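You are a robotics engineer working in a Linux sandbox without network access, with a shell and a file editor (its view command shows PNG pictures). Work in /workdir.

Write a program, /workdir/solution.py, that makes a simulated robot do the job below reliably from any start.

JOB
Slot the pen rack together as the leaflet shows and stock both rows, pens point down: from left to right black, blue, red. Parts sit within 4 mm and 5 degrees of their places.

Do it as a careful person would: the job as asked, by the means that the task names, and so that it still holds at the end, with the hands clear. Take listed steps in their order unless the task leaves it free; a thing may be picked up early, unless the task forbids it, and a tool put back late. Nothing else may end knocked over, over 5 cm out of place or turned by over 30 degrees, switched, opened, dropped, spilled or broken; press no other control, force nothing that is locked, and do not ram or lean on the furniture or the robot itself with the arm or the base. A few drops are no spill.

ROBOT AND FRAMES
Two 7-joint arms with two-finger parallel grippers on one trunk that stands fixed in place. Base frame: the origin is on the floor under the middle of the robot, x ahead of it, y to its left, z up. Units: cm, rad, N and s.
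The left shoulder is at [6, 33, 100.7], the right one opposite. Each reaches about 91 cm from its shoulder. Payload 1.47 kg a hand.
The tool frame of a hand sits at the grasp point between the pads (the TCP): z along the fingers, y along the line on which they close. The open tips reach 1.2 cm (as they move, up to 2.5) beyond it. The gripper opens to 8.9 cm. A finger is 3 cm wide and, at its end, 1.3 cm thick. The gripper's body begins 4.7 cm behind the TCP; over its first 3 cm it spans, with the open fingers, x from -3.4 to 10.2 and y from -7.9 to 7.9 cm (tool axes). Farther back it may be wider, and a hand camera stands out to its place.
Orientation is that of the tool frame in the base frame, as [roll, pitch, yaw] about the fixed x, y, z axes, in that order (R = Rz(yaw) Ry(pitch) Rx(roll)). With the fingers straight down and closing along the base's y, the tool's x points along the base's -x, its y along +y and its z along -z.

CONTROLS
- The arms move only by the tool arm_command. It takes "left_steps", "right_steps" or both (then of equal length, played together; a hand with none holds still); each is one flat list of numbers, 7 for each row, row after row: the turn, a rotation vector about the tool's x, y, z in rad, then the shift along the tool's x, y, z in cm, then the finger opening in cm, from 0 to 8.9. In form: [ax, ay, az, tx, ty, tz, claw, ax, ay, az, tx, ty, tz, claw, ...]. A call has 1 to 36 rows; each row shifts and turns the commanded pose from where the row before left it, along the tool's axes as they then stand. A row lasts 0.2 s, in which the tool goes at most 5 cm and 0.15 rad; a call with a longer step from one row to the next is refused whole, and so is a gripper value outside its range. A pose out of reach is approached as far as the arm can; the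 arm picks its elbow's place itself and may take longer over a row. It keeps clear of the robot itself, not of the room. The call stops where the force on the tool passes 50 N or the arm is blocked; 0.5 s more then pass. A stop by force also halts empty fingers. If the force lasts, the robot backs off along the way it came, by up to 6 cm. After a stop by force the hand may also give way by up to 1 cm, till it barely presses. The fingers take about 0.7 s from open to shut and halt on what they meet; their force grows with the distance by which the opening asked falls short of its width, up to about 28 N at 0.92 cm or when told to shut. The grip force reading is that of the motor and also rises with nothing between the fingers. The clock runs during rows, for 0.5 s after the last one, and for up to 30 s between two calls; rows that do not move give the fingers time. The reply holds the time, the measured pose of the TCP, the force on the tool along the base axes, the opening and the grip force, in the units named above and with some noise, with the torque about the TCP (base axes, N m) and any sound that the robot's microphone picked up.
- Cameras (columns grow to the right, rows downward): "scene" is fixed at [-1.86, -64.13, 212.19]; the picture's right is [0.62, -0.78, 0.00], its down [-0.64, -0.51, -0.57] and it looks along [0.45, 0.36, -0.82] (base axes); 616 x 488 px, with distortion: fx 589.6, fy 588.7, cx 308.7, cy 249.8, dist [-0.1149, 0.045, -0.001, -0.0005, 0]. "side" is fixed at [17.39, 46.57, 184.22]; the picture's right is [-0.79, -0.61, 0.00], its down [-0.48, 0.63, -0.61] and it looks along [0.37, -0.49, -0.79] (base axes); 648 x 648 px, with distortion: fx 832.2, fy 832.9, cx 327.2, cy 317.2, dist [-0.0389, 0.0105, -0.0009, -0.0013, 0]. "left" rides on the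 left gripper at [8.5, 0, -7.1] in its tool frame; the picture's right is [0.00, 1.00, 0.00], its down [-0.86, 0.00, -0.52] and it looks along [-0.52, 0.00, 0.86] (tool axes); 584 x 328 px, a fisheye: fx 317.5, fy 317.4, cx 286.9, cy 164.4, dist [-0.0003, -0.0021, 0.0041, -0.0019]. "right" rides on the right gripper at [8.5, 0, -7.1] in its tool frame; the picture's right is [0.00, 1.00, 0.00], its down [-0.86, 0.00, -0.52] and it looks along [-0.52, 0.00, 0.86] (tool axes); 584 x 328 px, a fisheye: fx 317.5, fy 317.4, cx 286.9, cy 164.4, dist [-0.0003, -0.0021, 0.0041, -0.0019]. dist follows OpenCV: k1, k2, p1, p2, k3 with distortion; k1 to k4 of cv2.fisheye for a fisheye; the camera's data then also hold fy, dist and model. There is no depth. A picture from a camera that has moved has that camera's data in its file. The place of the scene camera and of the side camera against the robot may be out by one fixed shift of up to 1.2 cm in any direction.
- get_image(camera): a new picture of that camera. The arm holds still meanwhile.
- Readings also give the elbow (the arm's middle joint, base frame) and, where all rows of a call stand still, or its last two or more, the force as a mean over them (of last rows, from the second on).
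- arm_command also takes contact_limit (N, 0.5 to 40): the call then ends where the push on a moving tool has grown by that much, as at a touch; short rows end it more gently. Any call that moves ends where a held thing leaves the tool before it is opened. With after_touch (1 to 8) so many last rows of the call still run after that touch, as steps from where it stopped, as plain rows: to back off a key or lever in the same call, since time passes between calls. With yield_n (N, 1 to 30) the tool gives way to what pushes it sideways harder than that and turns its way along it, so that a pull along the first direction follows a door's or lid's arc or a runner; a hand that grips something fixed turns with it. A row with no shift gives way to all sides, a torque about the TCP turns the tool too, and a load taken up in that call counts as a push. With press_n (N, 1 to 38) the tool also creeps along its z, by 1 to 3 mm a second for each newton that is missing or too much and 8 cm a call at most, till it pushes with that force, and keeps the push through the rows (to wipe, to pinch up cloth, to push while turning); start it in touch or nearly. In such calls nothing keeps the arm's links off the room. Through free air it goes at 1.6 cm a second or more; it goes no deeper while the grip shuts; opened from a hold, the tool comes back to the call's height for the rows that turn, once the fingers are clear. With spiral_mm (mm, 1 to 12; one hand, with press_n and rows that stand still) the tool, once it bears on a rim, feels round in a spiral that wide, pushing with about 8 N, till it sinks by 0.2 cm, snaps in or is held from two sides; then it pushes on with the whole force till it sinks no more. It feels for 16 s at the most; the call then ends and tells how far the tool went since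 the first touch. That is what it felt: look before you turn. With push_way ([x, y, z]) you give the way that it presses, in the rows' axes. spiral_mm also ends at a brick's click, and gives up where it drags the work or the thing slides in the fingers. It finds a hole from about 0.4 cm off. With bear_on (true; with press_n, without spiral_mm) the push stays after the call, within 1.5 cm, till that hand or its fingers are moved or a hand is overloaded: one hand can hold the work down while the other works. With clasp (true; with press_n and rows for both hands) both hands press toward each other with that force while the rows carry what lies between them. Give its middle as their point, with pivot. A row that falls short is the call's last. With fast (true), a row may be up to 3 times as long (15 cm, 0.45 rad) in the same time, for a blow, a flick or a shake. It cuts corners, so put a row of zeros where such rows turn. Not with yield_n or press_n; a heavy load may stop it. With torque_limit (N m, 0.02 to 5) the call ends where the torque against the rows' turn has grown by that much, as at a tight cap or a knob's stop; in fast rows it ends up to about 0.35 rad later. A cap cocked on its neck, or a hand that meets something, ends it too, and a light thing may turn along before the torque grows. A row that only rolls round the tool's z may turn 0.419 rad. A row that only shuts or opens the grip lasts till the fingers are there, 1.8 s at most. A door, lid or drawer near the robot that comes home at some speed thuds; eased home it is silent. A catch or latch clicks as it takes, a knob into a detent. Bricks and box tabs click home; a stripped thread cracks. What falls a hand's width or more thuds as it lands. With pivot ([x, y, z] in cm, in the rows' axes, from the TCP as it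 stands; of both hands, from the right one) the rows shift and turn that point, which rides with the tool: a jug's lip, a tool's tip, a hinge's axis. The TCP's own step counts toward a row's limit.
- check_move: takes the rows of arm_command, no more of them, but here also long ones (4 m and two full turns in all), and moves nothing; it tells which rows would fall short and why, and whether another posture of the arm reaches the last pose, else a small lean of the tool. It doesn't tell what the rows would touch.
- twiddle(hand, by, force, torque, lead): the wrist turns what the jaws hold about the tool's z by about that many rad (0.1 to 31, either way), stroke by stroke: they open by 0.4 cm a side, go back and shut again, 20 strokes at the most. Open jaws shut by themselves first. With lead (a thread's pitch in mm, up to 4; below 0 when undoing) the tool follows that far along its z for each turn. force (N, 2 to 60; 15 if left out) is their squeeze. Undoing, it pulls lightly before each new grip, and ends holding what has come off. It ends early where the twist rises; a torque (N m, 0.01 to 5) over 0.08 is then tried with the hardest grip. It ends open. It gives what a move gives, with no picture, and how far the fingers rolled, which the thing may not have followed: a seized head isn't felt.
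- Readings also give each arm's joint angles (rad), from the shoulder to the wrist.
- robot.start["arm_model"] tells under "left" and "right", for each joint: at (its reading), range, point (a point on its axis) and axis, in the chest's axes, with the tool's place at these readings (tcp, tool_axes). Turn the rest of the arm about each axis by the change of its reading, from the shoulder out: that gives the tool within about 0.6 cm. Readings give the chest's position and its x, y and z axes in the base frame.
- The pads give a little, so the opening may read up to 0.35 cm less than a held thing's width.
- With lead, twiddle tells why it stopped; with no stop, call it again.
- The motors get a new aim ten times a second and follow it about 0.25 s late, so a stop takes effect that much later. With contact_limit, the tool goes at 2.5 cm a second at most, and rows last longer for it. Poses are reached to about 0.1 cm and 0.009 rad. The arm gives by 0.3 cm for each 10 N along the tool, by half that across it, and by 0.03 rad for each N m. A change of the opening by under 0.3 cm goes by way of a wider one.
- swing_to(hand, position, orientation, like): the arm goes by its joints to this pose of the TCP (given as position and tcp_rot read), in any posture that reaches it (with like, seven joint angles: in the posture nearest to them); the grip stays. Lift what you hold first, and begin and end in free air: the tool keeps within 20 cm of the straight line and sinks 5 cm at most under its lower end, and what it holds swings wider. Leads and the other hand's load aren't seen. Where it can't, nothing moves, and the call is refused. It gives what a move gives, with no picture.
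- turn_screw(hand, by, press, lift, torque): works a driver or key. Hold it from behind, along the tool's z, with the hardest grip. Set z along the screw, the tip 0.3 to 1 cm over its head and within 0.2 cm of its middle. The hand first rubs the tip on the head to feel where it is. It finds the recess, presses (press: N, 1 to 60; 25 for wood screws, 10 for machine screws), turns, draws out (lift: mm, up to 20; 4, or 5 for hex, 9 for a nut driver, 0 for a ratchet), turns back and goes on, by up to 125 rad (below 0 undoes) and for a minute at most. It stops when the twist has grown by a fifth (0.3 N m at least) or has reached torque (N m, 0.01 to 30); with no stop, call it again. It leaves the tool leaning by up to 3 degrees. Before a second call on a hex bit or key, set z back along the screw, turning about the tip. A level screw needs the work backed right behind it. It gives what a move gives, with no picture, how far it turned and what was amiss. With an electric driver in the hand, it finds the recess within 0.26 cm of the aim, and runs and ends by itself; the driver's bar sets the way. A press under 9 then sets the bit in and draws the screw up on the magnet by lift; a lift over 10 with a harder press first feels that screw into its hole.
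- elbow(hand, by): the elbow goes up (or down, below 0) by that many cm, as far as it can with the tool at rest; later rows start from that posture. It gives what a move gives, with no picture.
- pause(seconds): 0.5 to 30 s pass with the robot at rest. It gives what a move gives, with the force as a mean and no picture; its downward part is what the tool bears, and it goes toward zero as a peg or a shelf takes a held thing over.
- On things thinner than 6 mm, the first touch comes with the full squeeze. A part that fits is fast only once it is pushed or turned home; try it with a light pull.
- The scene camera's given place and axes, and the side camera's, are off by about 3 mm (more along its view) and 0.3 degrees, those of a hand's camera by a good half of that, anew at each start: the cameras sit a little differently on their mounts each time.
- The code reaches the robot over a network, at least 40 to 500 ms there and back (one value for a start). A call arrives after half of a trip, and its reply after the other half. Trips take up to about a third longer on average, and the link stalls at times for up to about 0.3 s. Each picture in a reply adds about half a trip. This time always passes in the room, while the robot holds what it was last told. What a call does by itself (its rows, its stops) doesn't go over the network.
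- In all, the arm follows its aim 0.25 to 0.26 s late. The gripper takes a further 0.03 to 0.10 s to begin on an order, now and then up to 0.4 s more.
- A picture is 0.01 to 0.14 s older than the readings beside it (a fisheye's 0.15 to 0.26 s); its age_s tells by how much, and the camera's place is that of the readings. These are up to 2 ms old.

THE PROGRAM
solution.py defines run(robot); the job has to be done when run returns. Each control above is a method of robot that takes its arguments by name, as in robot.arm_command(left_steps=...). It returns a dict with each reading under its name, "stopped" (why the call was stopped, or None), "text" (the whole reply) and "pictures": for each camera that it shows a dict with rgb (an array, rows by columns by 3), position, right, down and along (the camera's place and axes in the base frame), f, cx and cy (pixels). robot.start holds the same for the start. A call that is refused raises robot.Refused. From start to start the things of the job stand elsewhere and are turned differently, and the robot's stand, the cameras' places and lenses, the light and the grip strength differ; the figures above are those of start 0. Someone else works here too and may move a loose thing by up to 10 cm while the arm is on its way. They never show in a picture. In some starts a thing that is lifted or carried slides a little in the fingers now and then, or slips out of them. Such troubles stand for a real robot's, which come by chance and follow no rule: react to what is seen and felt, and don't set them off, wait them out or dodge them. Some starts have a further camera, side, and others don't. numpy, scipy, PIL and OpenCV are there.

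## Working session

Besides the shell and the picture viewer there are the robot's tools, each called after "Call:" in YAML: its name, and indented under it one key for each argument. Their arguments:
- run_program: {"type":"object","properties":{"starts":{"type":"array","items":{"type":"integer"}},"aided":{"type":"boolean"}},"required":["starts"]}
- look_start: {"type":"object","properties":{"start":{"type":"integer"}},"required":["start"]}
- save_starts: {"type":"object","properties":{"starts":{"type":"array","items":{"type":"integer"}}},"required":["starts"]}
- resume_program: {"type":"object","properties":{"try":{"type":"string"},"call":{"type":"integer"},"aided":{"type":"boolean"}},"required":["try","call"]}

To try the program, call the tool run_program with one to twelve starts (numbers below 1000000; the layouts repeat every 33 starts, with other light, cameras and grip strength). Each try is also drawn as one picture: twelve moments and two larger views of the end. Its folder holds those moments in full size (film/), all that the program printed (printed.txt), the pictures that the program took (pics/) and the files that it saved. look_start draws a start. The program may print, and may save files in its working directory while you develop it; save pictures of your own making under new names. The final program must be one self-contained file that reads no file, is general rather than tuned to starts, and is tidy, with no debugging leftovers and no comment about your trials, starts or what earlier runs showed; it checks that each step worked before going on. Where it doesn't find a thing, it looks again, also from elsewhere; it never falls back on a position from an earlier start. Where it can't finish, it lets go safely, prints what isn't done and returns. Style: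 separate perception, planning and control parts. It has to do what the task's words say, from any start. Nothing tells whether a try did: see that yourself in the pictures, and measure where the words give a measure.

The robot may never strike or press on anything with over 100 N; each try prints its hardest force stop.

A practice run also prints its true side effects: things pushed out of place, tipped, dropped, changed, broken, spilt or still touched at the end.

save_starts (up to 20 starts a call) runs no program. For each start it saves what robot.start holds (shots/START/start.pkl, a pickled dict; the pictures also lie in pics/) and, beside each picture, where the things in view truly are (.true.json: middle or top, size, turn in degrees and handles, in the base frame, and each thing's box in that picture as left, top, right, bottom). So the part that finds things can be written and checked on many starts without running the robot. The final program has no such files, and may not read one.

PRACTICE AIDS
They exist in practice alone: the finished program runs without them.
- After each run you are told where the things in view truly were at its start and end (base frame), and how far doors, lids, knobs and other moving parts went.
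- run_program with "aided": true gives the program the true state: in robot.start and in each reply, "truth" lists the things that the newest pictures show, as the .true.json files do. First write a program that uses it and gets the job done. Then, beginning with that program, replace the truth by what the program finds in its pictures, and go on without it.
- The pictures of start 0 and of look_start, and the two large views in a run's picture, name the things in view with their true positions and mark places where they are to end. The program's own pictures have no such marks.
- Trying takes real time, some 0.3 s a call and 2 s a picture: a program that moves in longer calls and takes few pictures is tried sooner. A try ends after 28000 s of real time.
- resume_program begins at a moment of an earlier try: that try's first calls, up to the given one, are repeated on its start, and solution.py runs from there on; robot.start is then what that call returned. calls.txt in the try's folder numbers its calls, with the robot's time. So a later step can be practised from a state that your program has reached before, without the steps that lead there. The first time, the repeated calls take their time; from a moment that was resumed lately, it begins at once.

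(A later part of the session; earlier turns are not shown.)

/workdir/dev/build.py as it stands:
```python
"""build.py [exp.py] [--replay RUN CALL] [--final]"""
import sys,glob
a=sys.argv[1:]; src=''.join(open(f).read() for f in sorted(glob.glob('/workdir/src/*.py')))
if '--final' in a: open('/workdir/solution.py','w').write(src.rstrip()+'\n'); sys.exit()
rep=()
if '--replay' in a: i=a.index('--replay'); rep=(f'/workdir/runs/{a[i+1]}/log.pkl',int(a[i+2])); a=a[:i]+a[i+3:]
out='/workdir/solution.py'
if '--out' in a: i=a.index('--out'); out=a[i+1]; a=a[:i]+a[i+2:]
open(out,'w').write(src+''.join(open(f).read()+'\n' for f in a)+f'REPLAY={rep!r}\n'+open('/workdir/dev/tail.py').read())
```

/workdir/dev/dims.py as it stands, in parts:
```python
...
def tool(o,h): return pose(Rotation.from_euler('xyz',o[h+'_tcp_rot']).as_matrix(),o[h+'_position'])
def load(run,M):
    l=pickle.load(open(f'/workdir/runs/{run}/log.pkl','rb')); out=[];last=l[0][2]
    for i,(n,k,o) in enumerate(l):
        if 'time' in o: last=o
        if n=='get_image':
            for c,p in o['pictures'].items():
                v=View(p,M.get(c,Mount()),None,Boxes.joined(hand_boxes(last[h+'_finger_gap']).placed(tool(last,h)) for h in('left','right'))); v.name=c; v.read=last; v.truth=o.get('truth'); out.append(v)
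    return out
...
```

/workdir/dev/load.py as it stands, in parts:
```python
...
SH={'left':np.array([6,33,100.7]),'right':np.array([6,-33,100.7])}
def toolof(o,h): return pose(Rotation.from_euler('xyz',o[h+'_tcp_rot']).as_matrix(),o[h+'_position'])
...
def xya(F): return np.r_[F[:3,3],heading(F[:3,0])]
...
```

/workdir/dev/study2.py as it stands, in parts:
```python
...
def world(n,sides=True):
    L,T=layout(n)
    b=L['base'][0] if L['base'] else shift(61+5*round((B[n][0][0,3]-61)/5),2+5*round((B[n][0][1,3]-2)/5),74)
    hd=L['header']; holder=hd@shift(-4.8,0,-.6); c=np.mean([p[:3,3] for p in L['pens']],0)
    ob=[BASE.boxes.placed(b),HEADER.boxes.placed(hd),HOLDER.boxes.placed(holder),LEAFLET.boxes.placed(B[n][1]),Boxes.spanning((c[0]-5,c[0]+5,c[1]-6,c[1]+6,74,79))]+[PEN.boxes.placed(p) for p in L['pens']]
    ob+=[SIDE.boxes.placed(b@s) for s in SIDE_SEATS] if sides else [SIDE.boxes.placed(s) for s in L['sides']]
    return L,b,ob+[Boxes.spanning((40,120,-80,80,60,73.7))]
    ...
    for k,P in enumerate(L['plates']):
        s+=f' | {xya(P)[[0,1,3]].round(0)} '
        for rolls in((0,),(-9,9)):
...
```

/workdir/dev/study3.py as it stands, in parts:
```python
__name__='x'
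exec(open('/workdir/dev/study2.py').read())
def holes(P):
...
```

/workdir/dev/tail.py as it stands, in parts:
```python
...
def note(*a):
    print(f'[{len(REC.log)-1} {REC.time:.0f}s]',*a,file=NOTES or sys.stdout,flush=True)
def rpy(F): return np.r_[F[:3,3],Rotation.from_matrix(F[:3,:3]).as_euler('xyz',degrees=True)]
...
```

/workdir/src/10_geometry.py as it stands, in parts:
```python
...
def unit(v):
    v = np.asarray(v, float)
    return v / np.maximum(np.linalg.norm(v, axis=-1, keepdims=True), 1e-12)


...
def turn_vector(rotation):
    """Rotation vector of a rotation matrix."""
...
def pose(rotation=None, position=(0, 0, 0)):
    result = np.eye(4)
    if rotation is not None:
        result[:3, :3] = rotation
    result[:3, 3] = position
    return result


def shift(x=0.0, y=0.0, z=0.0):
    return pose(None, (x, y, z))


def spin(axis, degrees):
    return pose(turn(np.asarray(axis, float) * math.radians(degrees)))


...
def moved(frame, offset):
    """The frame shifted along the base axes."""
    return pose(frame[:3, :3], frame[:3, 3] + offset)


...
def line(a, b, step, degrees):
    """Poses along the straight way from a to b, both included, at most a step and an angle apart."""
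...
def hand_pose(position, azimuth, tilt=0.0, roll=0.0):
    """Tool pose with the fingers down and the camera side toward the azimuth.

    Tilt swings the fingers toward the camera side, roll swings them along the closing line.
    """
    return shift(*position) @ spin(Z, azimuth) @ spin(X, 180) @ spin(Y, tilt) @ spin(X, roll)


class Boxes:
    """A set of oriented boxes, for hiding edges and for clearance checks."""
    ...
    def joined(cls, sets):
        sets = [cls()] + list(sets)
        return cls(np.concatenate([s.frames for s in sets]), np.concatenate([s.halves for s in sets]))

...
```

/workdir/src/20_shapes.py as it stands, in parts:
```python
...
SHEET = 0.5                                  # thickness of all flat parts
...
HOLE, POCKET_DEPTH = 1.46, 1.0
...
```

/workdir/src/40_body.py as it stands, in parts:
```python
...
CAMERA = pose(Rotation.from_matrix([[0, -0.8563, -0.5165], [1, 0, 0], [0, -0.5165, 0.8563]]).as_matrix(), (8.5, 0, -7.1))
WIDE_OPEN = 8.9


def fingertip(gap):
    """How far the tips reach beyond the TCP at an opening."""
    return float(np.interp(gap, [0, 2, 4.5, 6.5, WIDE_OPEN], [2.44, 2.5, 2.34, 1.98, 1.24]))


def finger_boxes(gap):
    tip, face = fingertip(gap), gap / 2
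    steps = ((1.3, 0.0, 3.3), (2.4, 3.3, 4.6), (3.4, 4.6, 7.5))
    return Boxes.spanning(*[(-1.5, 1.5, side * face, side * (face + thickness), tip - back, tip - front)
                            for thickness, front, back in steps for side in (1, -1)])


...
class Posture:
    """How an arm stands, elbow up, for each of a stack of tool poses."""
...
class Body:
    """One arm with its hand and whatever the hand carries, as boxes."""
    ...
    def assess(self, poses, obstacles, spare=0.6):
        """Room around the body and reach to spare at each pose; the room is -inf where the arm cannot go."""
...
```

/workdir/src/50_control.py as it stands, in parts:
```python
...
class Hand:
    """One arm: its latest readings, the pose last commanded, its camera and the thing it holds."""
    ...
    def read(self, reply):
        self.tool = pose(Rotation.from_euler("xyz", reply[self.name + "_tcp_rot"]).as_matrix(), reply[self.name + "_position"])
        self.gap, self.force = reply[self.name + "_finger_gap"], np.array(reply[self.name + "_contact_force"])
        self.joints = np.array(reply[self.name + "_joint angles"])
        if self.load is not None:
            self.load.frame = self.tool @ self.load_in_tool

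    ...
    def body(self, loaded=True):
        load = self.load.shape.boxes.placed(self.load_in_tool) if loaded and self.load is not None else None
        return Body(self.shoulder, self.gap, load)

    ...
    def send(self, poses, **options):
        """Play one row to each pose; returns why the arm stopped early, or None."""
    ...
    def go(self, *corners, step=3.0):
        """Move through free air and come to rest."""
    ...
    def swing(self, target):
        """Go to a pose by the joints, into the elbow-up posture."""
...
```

```bash
cd /workdir && for s in 13 20; do echo == $s; grep -v "travel\|     " runs/010_start$s/notes.txt | cut -c1-250; done; tail -22 runs/010_start1/notes.txt | head -8 | cut -c1-200
```

```text
== 13
[12 20s] scene cpu 13.022770511000001
[26 64s] calib [60.99 -2.98 73.97  0.06 -0.05  0.05] [264 222 312 198 289 290 261 318 320 253] [288 230 329 212 320 326 281 342 339 280] [array([-0.06,  0.1 ,  0.03, -0.22,  0.08, -0.13]), array([ 0.01,  0.04, -0.23, -0.12, -0.07,  0.04])] sd [0.24 0
[29 69s] refit hole plate [76.1  -7.   75.46 -0.02 -0.05  2.36] d [ 0.04 -0.01  0.   -0.02  0.01 -0.01] [193] [193]
[32 73s] refit hole plate [76.09 -6.98 75.46  0.06 -0.04  2.36] d [-0.    0.02 -0.01  0.08  0.   -0.  ] [193 107] [193 108]
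[33 75s] r arm_c {'contact_limit': 4} [76.07 -6.99 78.7 ] F [0.  0.1 0.6] gap 6.28 
[34 76s] above [ 0.54  0.   -0.83 -0.09 -0.13 -0.12]
[35 78s] r arm_c {'contact_limit': 3} [76.1  -6.99 77.87] F [0.1 0.6 0.9] gap 6.24 stopped in row 7 (right hand): the force on the tool changed by as much as was asked; the commanded pose now lies on the row's line, as far along as the tool got
[35 78s] at [ 0.17  0.01 -0.09 -0.12 -0.13 -0.07]
[37 80s] gripped 5.78 [-0.8  0.2 -0.2] [ 0.09  0.03 -0.19 -0.12 -0.13 -0.07]
[39 82s] lifted 5.78 [ 0.3  0.8 -0.6]
[40 82s] refit hole plate [76.17 -7.1  79.44 -0.2  -0.02  2.49] d [-0.   -0.04 -0.   -0.26  0.03  0.13] [89] [93]
[43 86s] refit hole plate [76.4  -6.99 79.49 -0.15 -0.32  2.52] d [ 0.02 -0.01  0.02  0.01 -0.02  0.01] [86] [94]
[44 91s] r arm_c {'contact_limit': 3} [75.99 -7.09 77.91] F [ 0.3 -0.1  0. ] gap 5.78 stopped in row 21 (right hand): the force on the tool changed by as much as was asked; the commanded pose now lies on the row's line, as far along as the tool got
[47 95s] refit hole plate [75.93 -6.93 75.42 -0.15 -0.32  2.3 ] d [-0.19  0.19 -0.01 -0.   -0.   -0.29] [11] [103]
[48 98s] choose side panel left 1.2 [  1.2   0.    8.3 180.    0.    0. ]
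[51 104s] refit side panel [56.54 24.06 74.38  0.25  0.18 75.55] d [ 0.03 -0.01 -0.12 -0.16  0.16 -0.36] [109] [130]
[54 107s] refit side panel [56.49 24.07 74.5   0.14  0.2  75.73] d [ 0.    0.05  0.11 -0.11  0.03  0.18] [102 104] [130 114]
[55 110s] l arm_c {'contact_limit': 4} [56.96 25.74 83.96] F [ 0.8 -0.1 -0.5] gap 2.36 
[58 113s] above [-0.11  0.   -1.01 -0.05  0.37 -0.07]
[59 115s] l arm_c {'contact_limit': 3} [56.8  25.22 82.9 ] F [ 0.   0.1 -0.3] gap 2.36 
[59 115s] at [-0.04 -0.   -0.11 -0.05  0.37 -0.07]
[61 116s] gripped 0.5 [-0.4 -0.1  0. ] [-0.05  0.   -0.12 -0.05  0.37 -0.07]
[63 119s] lifted 0.5 [ 0.5 -0.1 -0.7]
[67 129s] refit side panel [60.79  3.46 77.88  0.25 -0.81  0.14] d [ 0.06  0.04  0.15 -0.01 -0.26 -0.08] [51 49] [110  78]
[67 129s] refit base [60.96 -2.97 73.98  0.08 -0.09  0.01] d [-0.02  0.02  0.01  0.02 -0.04 -0.04] [277 200] [303 251]
[70 133s] aligned [-0.04 -0.    1.71  0.17 -0.31  0.13]
[72 133s] refit side panel [60.95  3.61 75.92  0.2  -0.6   0.18] d [ 0.02 -0.03 -0.38 -0.05 -0.2   0.04] [61 50] [80 99]
[72 133s] aligned [-0.01 -0.03  1.33  0.12 -0.51  0.17]
[73 138s] l arm_c {'contact_limit': 3} [62.04  3.65 82.91] F [ 1.3 -0.9 -0.4] gap 0.51 stopped in row 18 (left hand): the force on the tool changed by as much as was asked; the commanded pose now lies on the row's line, as far along as the tool got
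[73 138s] down [-0.01  0.03 -0.32 -0.11 -0.22 -0.  ]
[75 138s] refit side panel [60.95  3.66 74.53 -0.03 -0.24 -0.07] d [ 0.   -0.01  0.26 -0.    0.08 -0.08] [58 68] [70 87]
[75 138s] refit base [60.94 -2.98 73.98  0.11 -0.12 -0.02] d [-0.02 -0.01 -0.    0.02 -0.03 -0.03] [203 240] [259 269]
[79 142s] refit side panel [60.93  3.68 74.5   0.12  0.06  0.04] d [-0.01 -0.08 -0.05  0.15  0.36  0.11] [93 80] [112 122]
[79 142s] free [-0.01  0.05 -0.09  0.01  0.18  0.06]
[79 142s] cpu 18
== 20
[12 20s] scene cpu 13.487267729000001
[26 68s] calib [60.91  6.97 74.03 -0.01  0.04 -0.12] [205 257 182 307 332 340 260 356 324 329] [221 274 191 327 376 366 283 376 343 337] [array([-0.09,  0.02,  0.13, -0.01,  0.01,  0.1 ]), array([ 0.23, -0.13, -0.13, -0.05,  0.05, -0.12])] sd [0.21 0
[29 75s] refit hole plate [ 75.95   9.78  75.54   0.01  -0.01 -11.91] d [-0.01  0.04 -0.01  0.09 -0.01  0.12] [193] [193]
[32 79s] refit hole plate [ 75.94   9.79  75.57   0.1   -0.   -11.92] d [-0.01 -0.    0.03  0.09  0.01 -0.01] [193  97] [193 111]
[33 81s] l arm_c {'contact_limit': 4} [75.94  9.85 78.88] F [-0.2 -0.2  0.1] gap 6.29 
[35 84s] above [ 0.44 -0.03 -0.92  0.08 -0.02 -0.2 ]
[36 86s] l arm_c {'contact_limit': 3} [75.96  9.76 77.91] F [-1.  -0.3  2. ] gap 6.24 
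[36 86s] at [ 0.02  0.02 -0.04  0.08 -0.02 -0.2 ]
[38 88s] gripped 5.79 [ 0.  -0.7  0.9] [-0.07  0.01  0.07  0.28  0.21 -0.15]
[40 90s] lifted 5.79 [-0.2 -0.8 -0.6]
[41 90s] refit hole plate [ 75.88   9.71  79.57   0.05  -0.08 -11.68] d [ 0.01 -0.07 -0.13 -0.05 -0.07  0.25] [84] [101]
[44 94s] refit hole plate [ 76.07   9.65  79.48   0.15  -0.12 -11.7 ] d [-0.03 -0.03  0.01  0.11 -0.04 -0.02] [82] [102]
[45 99s] l arm_c {'contact_limit': 3} [76.07  9.76 77.76] F [-0.1  0.5  1.5] gap 5.79 
[48 102s] refit hole plate [ 76.09   9.53  75.35   0.16  -0.12 -12.96] d [ 0.14 -0.14  0.   -0.    0.   -1.26] [14] [108]
[49 103s] choose side panel left 0.66 [  1.2   0.    8.8 180.    5.    0. ]
[52 108s] refit side panel [55.77 27.26 74.64  2.38  0.18 93.59] d [-0.19 -0.1  -0.01 -0.96  0.03 -0.75] [47] [147]
[55 114s] refit side panel [55.92 27.1  74.61  1.4  -0.01 92.56] d [-0.17 -0.14 -0.02 -0.97 -0.23 -1.03] [38 61] [138 115]
[56 116s] l arm_c {'contact_limit': 4} [56.11 28.42 86.95] F [-0.2 -1.2  0.1] gap 2.4 stopped in row 5 (left hand): the force on the tool changed by as much as was asked; the commanded pose now lies on the row's line, as far along as the tool got
[59 122s] above [-0.21 -0.02 -1.2  -0.53  0.28 -0.2 ]
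[60 122s] l arm_c {'contact_limit': 3} [56.15 28.26 84.84] F [-1.9 -1.5  4.3] gap 3.1 stopped in row 2 (left hand): the force on the tool changed by as much as was asked; the commanded pose now lies on the row's line, as far along as the tool got
[60 122s] at [-0.17  0.03 -1.42 -0.14  0.17 -0.31]
[62 124s] gripped 3.04 [-3.9 -1.5  5.9] [-0.17  0.05 -1.48  0.1   0.11 -0.14]
[64 125s] l arm_c {} [56.01 28.36 87.05] F [-0.5  0.6  0.4] gap 0.0 stopped in row 5 (left hand): the held thing left the tool; the commanded pose is now the measured one
Traceback (most recent call last):
  File "solution.py", line 1207, in run
    try: _run(REC)
  File "solution.py", line 1149, in run
    hand,g=j.choose(t,SIDE_GRASPS,[seat],5,5); j.pick(hand,t,g,np.array([.3,.15,.05,.05,.004,.02]),5)
  File "solution.py", line 1136, in pick
    hand.go(moved(hand.aim,rise*Z),step=.8); note('lifted',hand.gap,hand.force)
    ~~~~~~~^^^^^^^^^^^^^^^^^^^^^^^^^^^^^^^^
  File "solution.py", line 1035, in go
    raise Trouble(f"the {self.name} arm {stopped}")
<run_path>.Trouble: the left arm stopped in row 5 (left hand): the held thing left the tool; the commanded pose is now the measured one
[64 125s] cpu 16
[14 43s] l travel 1 [ 61.6    6.61  91.24 155.62   6.53   7.91] err [-0.27 -0.06 -0.16  0.11  0.22  0.29] q [ 0.41  0.48 -0.12  1.62  0.58  1.04  0.16] 0.0
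[16 48s] l travel 1 [  61.64    1.14   92.74 -166.5    -6.19 -130.  ] err [ 0.    0.01 -0.07  0.1   0.01 -0.  ] q [ 0.33  0.47  0.18  1.61  0.1   0.87 -1.83] 0.0
[18 54s] l travel 2 [  55.09    0.77   93.06 -154.3   -59.42   -8.59] err [-0.05 -0.06 -0.07 -0.07  0.22  0.07] q [ 1.43  0.38 -0.63  2.04 -1.28  0.83  1.93] 0.0
[20 58s] l travel 1 [ 49.76  32.15 108.12 179.98  -0.11  -0.4 ] err [-0.24 -0.15 -0.12 -0.02  0.11  0.4 ] q [ 1.38 -0.41 -1.11  1.85 -0.37  1.48  0.33] 0.0
[21 62s] r travel 1 [ 58.61   2.23  91.16 159.4   -3.32 101.59] err [-0.17  0.37  0.02 -0.11  0.03 -0.03] q [ 0.26  0.41  0.39  1.82 -0.41  0.62 -0.87] 0.0
Traceback (most recent call last):
  File "solution.py", line 1207, in run
    try: _run(REC)
```

View /workdir/runs/010_start13/film.png

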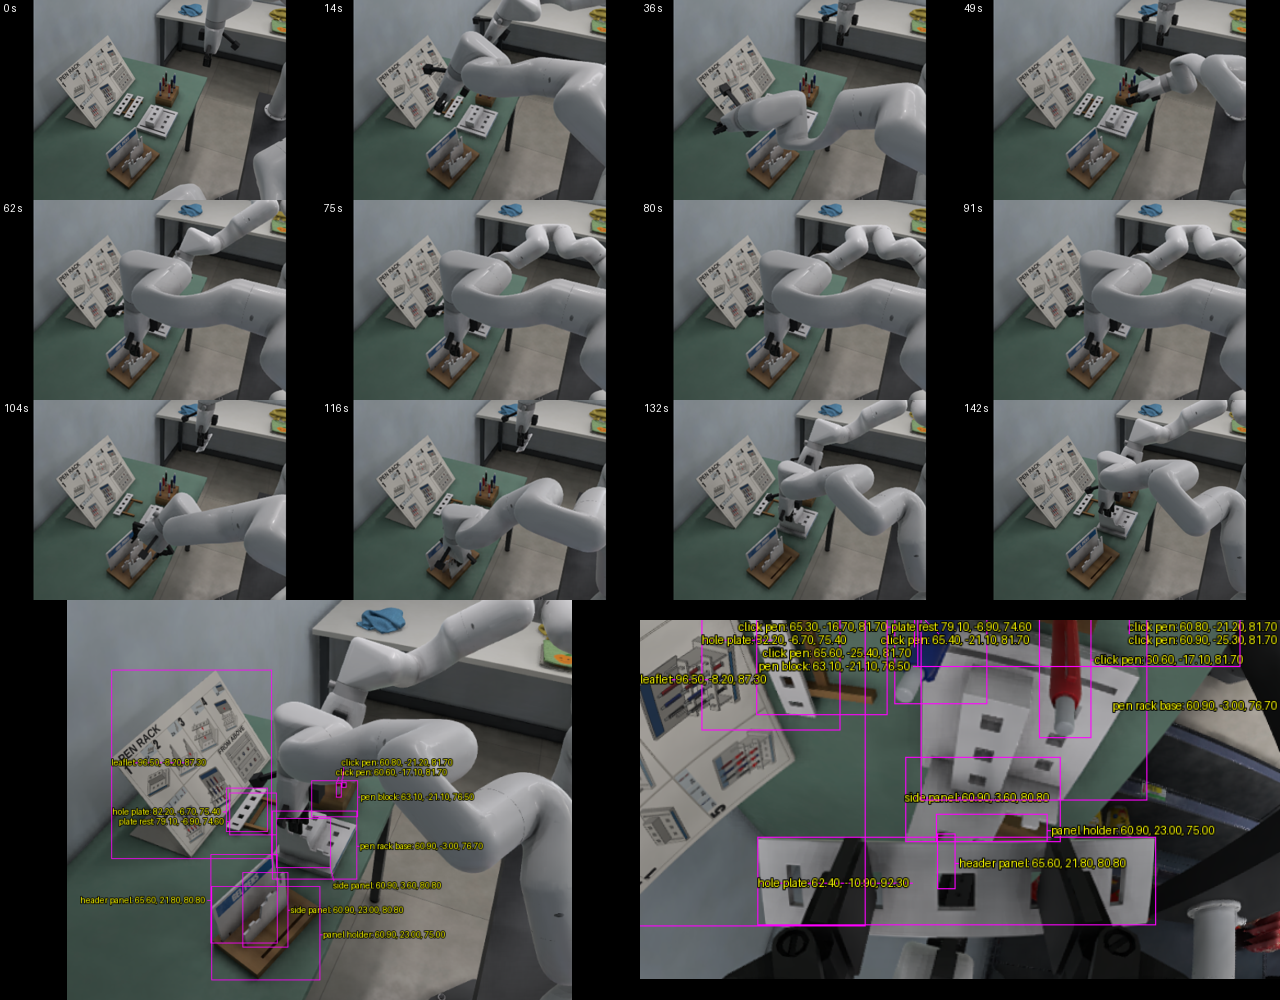

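```bash
cd /workdir && cat > dev/x3.py <<'E'
def run(robot):
    L,R=hands=Hand(robot,'left'),Hand(robot,'right'); L.other,R.other=R,L
    hand=L
    above = moved(hand.aim, max(0, 111 - hand.aim[2, 3]) * Z)
    hand.go(above, pose(above[:3, :3], (50, hand.side * 30, 111)), step=4.5)
    hand.swing(hand_pose((63, 10, 100), 10, 25)); hand.go(hand.aim); a=hand.aim
    def rec(tag,t,**k):
        hand.send([t]*2,**k); note(tag,((t-a)[:3,3]*10).round(2),'meas',((hand.tool-a)[:3,3]*10).round(2),'rot',np.degrees(turn_vector(hand.tool[:3,:3]@a[:3,:3].T)).round(2),(hand.joints*1000).round(0))
    for i in range(14): rec('x',moved(a,.025*i*X))
    for i in range(14): rec('xb',moved(a,.025*(13-i)*X))
    for i in range(14): rec('z',moved(a,-.05*i*Z))
    for i in range(10): rec('yaw',shift(*a[:3,3])@spin(Z,.1*i)@pose(a[:3,:3]))
    for i in range(8): rec('cl',moved(a,.025*i*Y),contact_limit=5)
    for i in range(3):
        hand.go(moved(a,3*Y)); rec('ret',a)
    for i in range(8): rec('yl',moved(a,.025*i*Y),yield_n=10)
E
python3 dev/build.py dev/x3.py
```

```text
(no output)
```

Call:
run_program:
  starts: [1]

```text
start 1: the program ran to its end; ended at 100 s after 77 calls; force stops 0; side effects: none; picture: runs/011_start1/film.png
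truly, at the start (base frame, cm): side panel middle [57.1, 26.6, 80.8], turned 0.0 degrees; hole plate middle [72.9, -3.1, 75.4], turned -94.0 degrees; side panel middle [61.6, 26.6, 80.8], turned -180.0 degrees; hole plate middle [79.1, -3.5, 75.4], turned -94.0 degrees; header panel middle [66.5, 26.6, 80.8], turned -90.0 degrees; click pen middle [57.8, -13.7, 81.7], turned -115.0 degrees; click pen middle [56.2, -17.5, 81.7], turned -45.0 degrees; click pen middle [54.5, -21.1, 81.7], turned 25.0 degrees; click pen middle [62.2, -15.5, 81.7], turned 95.0 degrees; click pen middle [60.3, -19.4, 81.7], turned 165.0 degrees; click pen middle [58.6, -23.3, 81.7], turned -125.0 degrees; panel holder middle [61.6, 26.6, 75.0], turned -90.0 degrees; pen rack base middle [61.0, 2.0, 76.7], turned -90.0 degrees
truly, at the end (base frame, cm): side panel middle [57.1, 26.6, 80.8], turned 0.0 degrees; hole plate middle [72.9, -3.1, 75.4], turned -94.0 degrees; side panel middle [61.6, 26.6, 80.8], turned -180.0 degrees; hole plate middle [79.1, -3.5, 75.4], turned -94.0 degrees; header panel middle [66.5, 26.6, 80.8], turned -90.0 degrees; click pen middle [57.8, -13.7, 81.7], turned -115.0 degrees; click pen middle [56.2, -17.5, 81.7], turned -45.0 degrees; click pen middle [54.5, -21.1, 81.7], turned 25.0 degrees; click pen middle [62.2, -15.5, 81.7], turned 95.0 degrees; click pen middle [60.3, -19.4, 81.7], turned 165.0 degrees; click pen middle [58.6, -23.3, 81.7], turned -125.0 degrees; pen rack base middle [61.0, 2.0, 76.7], turned -90.0 degrees; panel holder middle [61.6, 26.6, 75.0], turned -90.0 degrees; plate rest middle [76.0, -3.3, 74.6], turned -94.0 degrees; pen block middle [58.3, -18.4, 76.5], turned -115.0 degrees; leaflet middle [95.8, -6.4, 87.3], turned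 -86.0 degrees
```

```bash
cd /workdir && grep -v "arm_c" runs/011_start1/notes.txt | cut -d' ' -f3- | tr -s ' ' | cut -c1-140
```

```text
x [0. 0. 0.] meas [-0.2 0.3 0.4] rot [-0.09 0.06 -0.01] [ 445. 222. 9. 1798. -356. 794. 836.]
x [0.25 0. 0. ] meas [0.1 1.2 0.3] rot [-0.07 -0.05 -0.07] [ 443. 222. 9. 1798. -354. 792. 833.]
x [0.5 0. 0. ] meas [1.1 0.4 0.3] rot [-0.09 0.06 -0.07] [ 443. 225. 9. 1792. -354. 794. 833.]
x [0.75 0. 0. ] meas [1.1 0.4 0.4] rot [-0.08 0. -0.01] [ 443. 225. 9. 1792. -354. 794. 833.]
x [1. 0. 0.] meas [ 0.6 -0.6 0.3] rot [-0.1 0.12 -0.01] [ 445. 225. 9. 1792. -356. 794. 836.]
x [1.25 0. 0. ] meas [ 0.7 -0.5 0.3] rot [-0.1 0.12 -0.01] [ 445. 225. 9. 1792. -356. 794. 836.]
x [1.5 0. 0. ] meas [ 0.7 -0.6 0.3] rot [-0.1 0.12 -0.01] [ 445. 225. 9. 1792. -356. 794. 836.]
x [1.75 0. 0. ] meas [ 1.1 -0.4 0.5] rot [-0.1 0.12 -0.01] [ 443. 227. 9. 1791. -356. 796. 834.]
x [2. 0. 0.] meas [ 1.4 0. -0.4] rot [-0.08 0. -0.07] [ 443. 229. 9. 1792. -356. 792. 834.]
x [2.25 0. 0. ] meas [ 2.2 -0.8 -0.5] rot [-0.09 0.06 -0.01] [ 443. 232. 9. 1787. -356. 794. 834.]
x [2.5 0. 0. ] meas [ 2.2 -0.8 -0.4] rot [-0.09 0.06 -0.01] [ 443. 232. 9. 1787. -356. 794. 834.]
x [2.75 0. 0. ] meas [ 2.7 0.3 -0.6] rot [-0.09 0.06 -0.01] [ 442. 232. 9. 1787. -354. 792. 833.]
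x [3. 0. 0.] meas [ 2.7 0.2 -0.6] rot [-0.09 0.06 -0.01] [ 443. 232. 9. 1787. -354. 792. 833.]
x [3.25 0. 0. ] meas [ 2.7 0.2 -0.5] rot [-0.09 0.06 -0.01] [ 443. 232. 9. 1787. -354. 792. 833.]
xb [3.25 0. 0. ] meas [ 2.7 0.2 -0.5] rot [-0.09 0.06 -0.01] [ 443. 232. 9. 1787. -354. 792. 833.]
xb [3. 0. 0.] meas [ 2.7 0.2 -0.5] rot [-0.09 0.06 -0.01] [ 443. 232. 9. 1787. -354. 792. 833.]
xb [2.75 0. 0. ] meas [ 2.7 0.2 -0.6] rot [-0.09 0.06 -0.01] [ 443. 232. 9. 1787. -354. 792. 833.]
xb [2.5 0. 0. ] meas [ 1.8 0.6 -0.7] rot [-0.08 0. -0.01] [ 442. 229. 9. 1792. -356. 792. 833.]
xb [2.25 0. 0. ] meas [ 1.8 0.6 -0.8] rot [-0.1 0.12 -0.07] [ 442. 229. 9. 1792. -354. 792. 833.]
xb [2. 0. 0.] meas [ 1.8 0.6 -0.8] rot [-0.1 0.12 -0.07] [ 442. 229. 9. 1792. -354. 792. 833.]
xb [1.75 0. 0. ] meas [ 1.8 0.6 -0.8] rot [-0.1 0.12 -0.07] [ 442. 229. 9. 1792. -354. 792. 833.]
xb [1.5 0. 0. ] meas [1.9 0.7 0.4] rot [-0.08 0. -0.07] [ 442. 227. 9. 1791. -354. 794. 833.]
xb [1.25 0. 0. ] meas [1.9 0.7 0.3] rot [-0.09 0.06 -0.01] [ 442. 227. 9. 1791. -354. 794. 833.]
xb [1. 0. 0.] meas [1.9 0.7 0.3] rot [-0.09 0.06 -0.01] [ 442. 227. 9. 1791. -354. 794. 833.]
xb [0.75 0. 0. ] meas [1. 1.2 0.3] rot [-0.08 0. -0.01] [ 442. 223. 9. 1794. -354. 792. 833.]
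xb [0.5 0. 0. ] meas [0.5 0.2 0.3] rot [-0.09 0.06 -0.01] [ 443. 223. 9. 1796. -356. 794. 834.]
xb [0.25 0. 0. ] meas [0.5 0.2 0.3] rot [-0.09 0.06 -0.01] [ 443. 223. 9. 1794. -356. 794. 834.]
xb [0. 0. 0.] meas [0.5 0.2 0.3] rot [-0.09 0.06 -0.01] [ 443. 223. 9. 1794. -356. 794. 834.]
z [0. 0. 0.] meas [0.5 0.2 0.3] rot [-0.09 0.06 -0.01] [ 443. 223. 9. 1794. -356. 794. 834.]
z [ 0. 0. -0.5] meas [0.5 0.2 0.3] rot [-0.09 0.06 -0.01] [ 443. 223. 9. 1794. -356. 794. 834.]
z [ 0. 0. -1.] meas [ 0.5 0. -1.7] rot [-0.09 0.06 -0.01] [ 443. 225. 9. 1798. -358. 789. 836.]
z [ 0. 0. -1.5] meas [-0.4 0.8 -1.6] rot [-0.08 0. -0.07] [ 443. 222. 9. 1803. -358. 787. 836.]
z [ 0. 0. -2.] meas [ 0.4 0. -2.6] rot [-0.08 0. -0.07] [ 443. 227. 9. 1799. -358. 787. 838.]
z [ 0. 0. -2.5] meas [ 0.4 0. -2.6] rot [-0.08 0. -0.07] [ 443. 227. 9. 1799. -358. 787. 838.]
z [ 0. 0. -3.] meas [ 0.5 0.3 -3.8] rot [-0.1 0.12 -0.07] [ 443. 227. 9. 1801. -358. 784. 838.]
z [ 0. 0. -3.5] meas [ 0.5 0.2 -3.6] rot [-0.07 -0.05 -0.01] [ 443. 227. 9. 1801. -358. 784. 838.]
z [ 0. 0. -4.] meas [ 1.3 -0.2 -4.3] rot [-0.07 -0.05 -0.01] [ 443. 232. 9. 1799. -360. 784. 840.]
z [ 0. 0. -4.5] meas [ 1.2 -0.2 -4.3] rot [-0.07 -0.05 -0.01] [ 443. 232. 9. 1799. -360. 784. 840.]
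z [ 0. 0. -5.] meas [-0.2 0.3 -5.4] rot [-0.1 0.12 -0.07] [ 443. 227. 9. 1806. -360. 780. 841.]
z [ 0. 0. -5.5] meas [-0.6 -0.7 -6.3] rot [-0.04 0.13 -0.15] [ 445. 227. 9. 1808. -361. 778. 845.]
z [ 0. 0. -6.] meas [-0.5 -0.6 -6.1] rot [-0.07 -0.05 -0.01] [ 445. 227. 9. 1808. -361. 778. 843.]
z [ 0. 0. -6.5] meas [-0.5 -0.6 -6.1] rot [-0.09 0.06 -0.01] [ 445. 227. 9. 1808. -361. 778. 843.]
yaw [0. 0. 0.] meas [-0.2 0.4 0. ] rot [-0.09 0.06 -0.01] [ 443. 222. 9. 1798. -356. 792. 836.]
yaw [0. 0. 0.] meas [-0.7 -0.5 0.1] rot [-0.09 0.06 -0.13] [ 445. 222. 10. 1798. -358. 792. 838.]
yaw [0. 0. 0.] meas [-0.2 0.3 -0.3] rot [-0.09 0.06 -0.01] [ 443. 222. 9. 1798. -356. 792. 836.]
yaw [0. 0. 0.] meas [-0.2 0.2 -0.3] rot [-0.11 0.12 0.45] [ 447. 223. 9. 1796. -360. 796. 846.]
yaw [0. 0. 0.] meas [ 0.4 1.2 -0.1] rot [-0.11 0.12 0.45] [ 445. 223. 7. 1796. -358. 796. 845.]
yaw [0. 0. 0.] meas [ 0.4 1.2 -0.2] rot [-0.11 0.12 0.45] [ 445. 223. 7. 1796. -358. 796. 845.]
yaw [0. 0. 0.] meas [-0.2 0.2 -1.2] rot [-0.11 0.12 0.45] [ 447. 225. 9. 1798. -360. 794. 848.]
yaw [0. 0. 0.] meas [-0.1 0.3 -1.1] rot [-0.11 0.12 0.45] [ 445. 225. 9. 1798. -360. 794. 848.]
yaw [0. 0. 0.] meas [ 0.4 1.1 -0.1] rot [-0.1 0.06 0.96] [ 447. 225. 7. 1792. -361. 799. 855.]
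yaw [0. 0. 0.] meas [ 0.4 1.1 -0.1] rot [-0.1 0.06 0.96] [ 447. 225. 7. 1792. -361. 799. 855.]
cl [0. 0. 0.] meas [-0.2 0.3 0.9] rot [-0.09 0.06 -0.01] [ 443. 222. 10. 1796. -356. 794. 834.]
cl [0. 0.25 0. ] meas [-0.3 0.3 0.9] rot [-0.09 0.06 -0.01] [ 443. 222. 10. 1796. -356. 794. 834.]
cl [0. 0.5 0. ] meas [ 0. 0.2 -1.5] rot [-0.09 0.06 -0.01] [ 443. 223. 9. 1799. -358. 789. 836.]
cl [0. 0.75 0. ] meas [ 0.5 1.2 -1.4] rot [-0.09 0.06 -0.01] [ 442. 223. 9. 1799. -356. 789. 834.]
cl [0. 1. 0.] meas [ 0.5 1.1 -1.4] rot [-0.09 0.06 -0.01] [ 442. 223. 9. 1799. -356. 789. 834.]
cl [0. 1.25 0. ] meas [ 0.5 1.1 -1.4] rot [-0.09 0.06 -0.01] [ 442. 223. 9. 1799. -356. 789. 834.]
cl [0. 1.5 0. ] meas [-0.5 1.8 -1.4] rot [-0.09 0.06 -0.01] [ 442. 220. 9. 1805. -356. 787. 834.]
cl [0. 1.75 0. ] meas [-0.5 1.7 -1.4] rot [-0.09 0.06 -0.01] [ 442. 222. 9. 1803. -356. 787. 834.]
ret [0. 0. 0.] meas [-1. -0.4 -1.6] rot [-0.09 0.06 -0.13] [ 443. 222. 12. 1803. -358. 789. 840.]
ret [0. 0. 0.] meas [1.7 0.2 0.1] rot [-0.04 0.07 0.01] [ 440. 227. 14. 1791. -356. 794. 834.]
ret [0. 0. 0.] meas [3.2 1.7 1. ] rot [-0.1 0.12 -0.01] [ 435. 230. 14. 1785. -354. 796. 829.]
yl [0. 0. 0.] meas [3.3 2.3 0.8] rot [-0.1 0.12 -0.01] [ 435. 229. 14. 1787. -354. 796. 827.]
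yl [0. 0.25 0. ] meas [0.2 0.2 0.7] rot [-0.08 0. -0.13] [ 438. 223. 16. 1796. -358. 794. 836.]
yl [0. 0.5 0. ] meas [ 0.3 0.4 -0.9] rot [-0.09 0.06 -0.07] [ 438. 223. 16. 1798. -358. 792. 836.]
yl [0. 0.75 0. ] meas [-0.7 0.7 0.6] rot [ 0.44 -0.25 -0.02] [ 442. 220. 14. 1801. -370. 794. 845.]
yl [0. 1. 0.] meas [ 0.7 1.3 -0.7] rot [-0.11 0.12 0.45] [ 438. 227. 14. 1794. -360. 796. 845.]
yl [0. 1.25 0. ] meas [-0.1 1.6 0.5] rot [-0.1 0.12 -0.01] [ 436. 220. 16. 1799. -356. 792. 833.]
yl [0. 1.5 0. ] meas [-0.1 1.6 0.4] rot [-0.1 0.12 -0.01] [ 436. 220. 14. 1799. -356. 792. 833.]
yl [0. 1.75 0. ] meas [-0.1 1.3 -0.7] rot [ 0.43 -0.2 -0.02] [ 442. 222. 12. 1803. -370. 791. 845.]
cpu 0
```

```bash
cd /workdir && python3 - <<'E'
s=open('src/40_body.py').read()
s=s.replace("steps = ((1.3, 0.0, 3.3),","steps = ((FINGER, 0.0, 3.3),")
s=s.replace("WIDE_OPEN = 8.9\n","WIDE_OPEN, FINGER = 8.9, 1.21                # widest opening, thickness of a fingertip\n")
open('src/40_body.py','w').write(s)
E
cat > dev/study4.py <<'E'
__name__='x'
exec(open('/workdir/dev/study2.py').read())
def corner_tool(y,azimuth,tilt,gap,side=0,span=HOLE-.12):
    sine, cosine = math.sin(math.radians(tilt)), math.cos(math.radians(tilt))
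    tool = shift(0,y,SHEET/2-span*sine*cosine) @ spin(Z, azimuth) @ shift(span * (sine * sine - 0.5), 0, 0) @ hand_pose((0, 0, 0), 0, tilt)
    return tool @ shift(1.5, side*(gap+FINGER)/2, -fingertip(gap))
fam={'m':[(0,5.74)],'a':[(1.8,2.14),(-1.8,2.14)],'e':[(6.315,3.97),(-6.315,3.97),(4.515,7.57),(-4.515,7.57)]}
def feas(P,ob,C,h):
    out=[]
    for gap in {c[1] for c in C}:
        D=[c for c in C if c[1]==gap]; Ts=np.array([P@c[0] for c in D]); body=Body(SH[h],gap)
        r=np.minimum(*[body.assess(np.array([moved(T,u*Z) for T in Ts]),ob)[0] for u in (0,2.5)])
        out+=[d[2] for d,x in zip(D,r) if x>.25]
    return out
for n in range(33):
    s=f'{n:2d} '
    for sides in(True,False):
      L,b,ob=world(n,sides); ob=Boxes.joined(ob)
      for k,P in enumerate(L['plates']):
        s+=f' | {xya(P)[[0,1,3]].round(0)} ' if sides else ' || '
        P=P if P[0,0]>0 else P@spin(Z,180)
        any_=False
        for h in SH:
            for name,F in fam.items():
                ok=feas(P,ob,[(corner_tool(y,0,t,g),g,t) for (y,g),t in itertools.product(F,range(20,61,5))],h)
                if ok: s+=f' {h[0]}{name}{min(ok)}-{max(ok)}'; any_=True; break
        if not any_ and not sides:
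            for h in SH:
                ok=feas(P,ob,[(corner_tool(0,a,t,8.9,sd,.85),8.9,(a,t)) for a,t,sd in itertools.product(range(-60,61,10),range(30,61,5),(1,-1))],h)
                s+=f' hook{h[0]}{len(ok)}{ok[:1]}'
            for d in np.arange(1,7):
                if any(feas(P@shift(-d,0,0),ob,[(corner_tool(y,0,t,g),g,t) for (y,g),t in itertools.product(sum(fam.values(),[]),range(20,56,5))],h) for h in SH): s+=f' pull{d}'; break
    print(s.replace('. ',' ').replace('  ',' '))
E
python3 dev/study4.py
```

```text
 0 | [ 79 -14 -8.] re20-20 | [ 85 -14 -8.] ra25-35 || rm20-35 || rm30-40
 1 | [73 -3 -4.] le20-20 re20-20 | [79 -4 -4.] la30-30 rm20-20 || lm20-35 rm20-35 || lm30-50 rm20-40
 2 | [74 -1 -6.] la20-25 ra20-25 | [81 -2 -6.] lm30-30 rm30-30 || lm20-35 rm20-35 || lm30-40 rm30-50
 3 | [75 -7 7.] re20-25 | [82 -6 7.] le35-35 rm25-35 || lm30-50 rm20-25 || lm60-60 rm25-35
 4 | [82 1 19.] | [87 3 19.] le40-40 || lm50-50 rm30-30 || le40-55
 5 | [83 18 14.] lm20-25 | [89 19 14.] lm40-40 || lm20-45 || lm40-60
 6 | [80 -3 0.] | [86 -3 0.] || le25-35 re30-35 || le45-55
 7 | [78 -3 -1.] rm20-20 | [84 -3 -1.] rm40-50 || lm30-35 rm20-35 || la45-50 rm40-50
 8 | [76 -6 3.] le20-20 ra20-20 | [83 -6 3.] le35-40 rm30-35 || lm30-50 rm20-30 || lm55-60 rm30-35
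 9 | [ 77 22 -12.] lm20-20 | [ 83 21 -12.] lm20-30 || lm20-25 || lm20-30
10 | [81 5 -5.] le20-20 | [87 4 -5.] le40-40 || lm25-35 re30-35 || le40-40
11 | [ 82 -16 30.] ra20-25 | [ 87 -13 30.] || rm20-20 || re30-35
12 | [73 7 1.] | [79 8 1.] lm20-35 rm40-50 || lm20-30 rm20-35 || lm20-35 rm40-50
13 | [76 -7 2.] le20-35 ra20-20 | [82 -7 2.] le35-35 rm25-30 || lm30-35 rm20-30 || lm60-60 rm25-30
14 | [75 8 -8.] le20-20 re20-20 | [81 7 -8.] lm25-25 re30-50 || lm20-25 rm30-30 || lm25-30 ra45-50
15 | [74 -0 -3.] la20-25 ra20-25 | [80 -0 -3.] lm30-30 rm30-30 || lm20-35 rm20-35 || lm30-45 rm30-50
16 | [72 -5 0.] | [79 -5 0.] rm20-30 || lm20-35 rm20-30 || lm35-50 rm20-35
17 | [73 14 6.] la20-20 | [80 15 6.] lm20-30 || lm20-25 rm35-35 || lm20-30
18 | [76 -3 7.] le20-25 re20-25 | [82 -2 7.] le30-55 rm30-30 || lm25-35 rm20-30 || lm55-60 rm30-30
19 | [ 75 -3 -10.] lm20-20 rm20-20 | [ 81 -4 -10.] lm35-35 rm30-35 || lm20-30 rm20-35 || lm35-40 rm30-55
20 | [ 76 10 -12.] la20-25 | [ 82  8 -12.] lm25-30 || lm20-25 ra35-35 || lm25-30 re40-55
21 | [80 -1 1.] ra25-25 | [86 -1 1.] ra45-45 || lm30-35 rm25-35 || rm50-55
22 | [78 4 -2.] | [84 4 -2.] le30-30 || lm20-35 rm30-30 || lm35-40
23 | [ 76 -12 -2.] ra20-20 | [ 82 -12 -2.] rm20-35 || lm40-40 rm20-30 || le50-55 rm20-35
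24 | [79 -9 11.] re20-25 | [85 -8 11.] re35-35 || le30-35 rm20-25 || re35-35
25 | [74 -1 6.] le20-20 re20-20 | [80 -1 6.] la30-35 ra25-35 || lm20-35 rm20-30 || lm35-50 rm30-35
26 | [74 -9 0.] la25-25 ra20-25 | [80 -9 0.] la45-50 rm20-35 || lm30-35 rm20-25 || la45-50 rm20-35
27 | [77 -9 18.] rm20-20 | [83 -7 18.] rm25-35 || le25-35 rm20-25 || le45-55 rm25-35
28 | [ 74  9 -10.] la20-20 | [ 80  8 -10.] lm20-30 || lm20-25 rm30-35 || lm20-30 ra45-50
29 | [ 80  2 -14.] le20-30 | [ 86  1 -14.] le40-40 re40-40 || lm25-30 ra35-50 || re40-50
30 | [74 2 4.] lm20-25 rm20-25 | [80 3 4.] lm30-50 rm35-45 || lm20-35 rm20-35 || lm30-50 rm35-50
31 | [75 -5 -5.] le20-25 re20-25 | [81 -5 -5.] le30-40 rm25-25 || lm20-35 rm20-35 || lm40-55 rm25-55
32 | [75 -5 -6.] le20-20 ra20-20 | [82 -6 -6.] le35-35 rm25-35 || lm25-35 rm20-35 || lm45-55 rm25-55
```

```bash
cd /workdir && python3 dev/build.py dev/x1.py --replay 010_start1 100 --out /tmp/s.py && cat > /tmp/a.py <<'E'
src=open('/tmp/s.py').read()
exec(src)
_pr=plan_route
def plan_route(body,start,goal,ob):
    try: return _pr(body,start,goal,ob)
    except Trouble:
        for T in (start,goal):
            P=Posture(body.shoulder,T[None]); print(rpy(T),P.spare,P.twist,P.flex,P.roll,body.assess(T,ob,.1))
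        L=line(start,goal,100,10); P=Posture(body.shoulder,L); print(np.c_[P.spare,P.twist,P.flex,P.roll,body.assess(L,ob,.1)[0]])
        raise
run(None)
E
python3 /tmp/a.py 2>&1 | grep -v "^\[.*s\]\|File\|\^" | head -40
```

```text
[ 58.23   2.34  91.06 159.5   -3.31 101.55] [16.17] [-0.17] [0.58] [1.02] (array([4.]), array([16.17]))
[  65.83   -2.9    91.01  176.79   16.85 -110.18] [7.87] [0.31] [0.99] [-2.16] (array([4.]), array([7.87]))
[[16.17 -0.17  0.58  1.02  4.  ]
 [16.48 -0.12  0.54  1.24  4.  ]
 [16.67 -0.07  0.51  1.47  4.  ]
 [16.71 -0.    0.5   1.71  4.  ]
 [16.6   0.07  0.49  1.96  4.  ]
 [16.32  0.15  0.5   2.21  4.  ]
 [15.89  0.21  0.52  2.45  4.  ]
 [15.31  0.27  0.55  2.68  4.  ]
 [14.61  0.31  0.59  2.89  -inf]
 [13.8   0.34  0.64  3.1   -inf]
 [12.92  0.35  0.69 -2.99  -inf]
 [11.96  0.36  0.75 -2.81  -inf]
 [10.96  0.36  0.81 -2.64  4.  ]
 [ 9.93  0.34  0.87 -2.47  4.  ]
 [ 8.89  0.33  0.93 -2.31  4.  ]
 [ 7.87  0.31  0.99 -2.16  4.  ]]
Traceback (most recent call last):
Trouble: no free way for the arm
 line 1140, in run
    try: return _pr(body,start,goal,ob)
Trouble: no free way for the arm
```

```bash
cd /workdir && cat > /tmp/b.py <<'E'
exec(open('/workdir/dev/load.py').read())
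for r in ['010_start13','010_start20','008_start20']:
    l=pickle.load(open(f'runs/{r}/log.pkl','rb')); rows=[]
    for i,(n,k,o) in enumerate(l):
        if n=='arm_command' and i>8:
            h='left' if 'left_steps' in k else 'right'; T=toolof(o,h); P=Posture(SH[h],T[None]); q=o[h+'_joint angles']; sd=1 if h=='left' else -1
            F=P.frames[0,1]; wrist=F[:3,3]+17*F[:3,2]
            e=np.array(o[h+'_elbow']); out=unit(wrist-SH[h]); up=unit(Z-out[2]*out); v=e-SH[h]
            rows.append([i,np.degrees(np.arctan2(v@np.cross(out,up),v@up)),-sd*P.twist[0]-q[4],P.flex[0]-q[5],sd*P.roll[0]-q[6],P.flex[0],P.spare[0]])
    rows=np.array(rows); print(r); print(rows[np.argsort(-abs(rows[:,1]))[:5]])
print(l[0][2]['arm_model']['left'])
E
python3 /tmp/b.py | cut -c1-1500
```

```text
010_start13
[[ 27.   -15.77   0.2   -0.02  -0.17   1.41  16.35]
 [ 20.   -14.94   0.2   -0.02  -0.17   1.41  16.38]
 [ 16.   -14.85   0.29   0.    -0.17   0.9    9.13]
 [ 59.    11.22  -0.23  -0.02   0.16   0.77  20.52]
 [ 61.    11.21  -0.23  -0.02   0.16   0.77  20.52]]
010_start20
[[25.   34.85  0.58  0.23 -0.27  1.2   7.85]
 [16.   21.61 -0.36 -0.06  0.21  1.19  8.77]
 [14.   15.61 -0.2   0.03  0.09  1.48  2.76]
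 [47.   15.34 -0.39 -0.01  0.24  0.45  8.42]
 [36.   15.3  -0.41 -0.01  0.25  0.39  8.28]]
008_start20
[[21.   30.55  0.53 -0.04 -0.25  1.1   4.57]
 [30.   21.77 -0.35  0.04  0.19  1.2   7.27]
 [28.   21.75 -0.35  0.04  0.19  1.2   7.26]
 [35.   17.62 -0.51  0.02  0.34  0.44 13.36]
 [37.   17.53 -0.51  0.02  0.34  0.44 13.43]]
{'at': [0.65694, -0.3728, -0.26756, 2.11604, -0.09809, 1.38701, -2.7166], 'range': [[-3.05433, 3.05433], [-2.02458, 2.05949], [-3.05433, 3.05433], [-0.05236, 3.15905], [-3.05433, 3.05433], [-1.65806, 3.10669], [-3.05433, 3.05433]], 'point': [[6.0, 33.0, 0.0], [6.0, 33.0, 0.0], [-2.45, 39.52, 27.29], [2.13, 37.74, 29.13], [34.4, 23.97, 30.46], [34.4, 23.97, 30.46], [41.33, 20.83, 20.76]], 'axis': [[0.0, 0.0, -1.0], [0.6107, 0.7919, 0.0], [0.2885, -0.2225, -0.9313], [0.394, 0.9141, -0.0963], [-0.8957, 0.4053, 0.1827], [0.4123, 0.9111, 0.0], [0.0, 0.0, 1.0]], 'slides': [False, False, False, False, False, False, False], 'tcp': [41.33, 20.83, 5.78], 'tool_axes': [[-1.0, -0.0001, 0.0], [-0.0001, 1.0, 0.0], [0.0, 0.0, -1.0]]}
```

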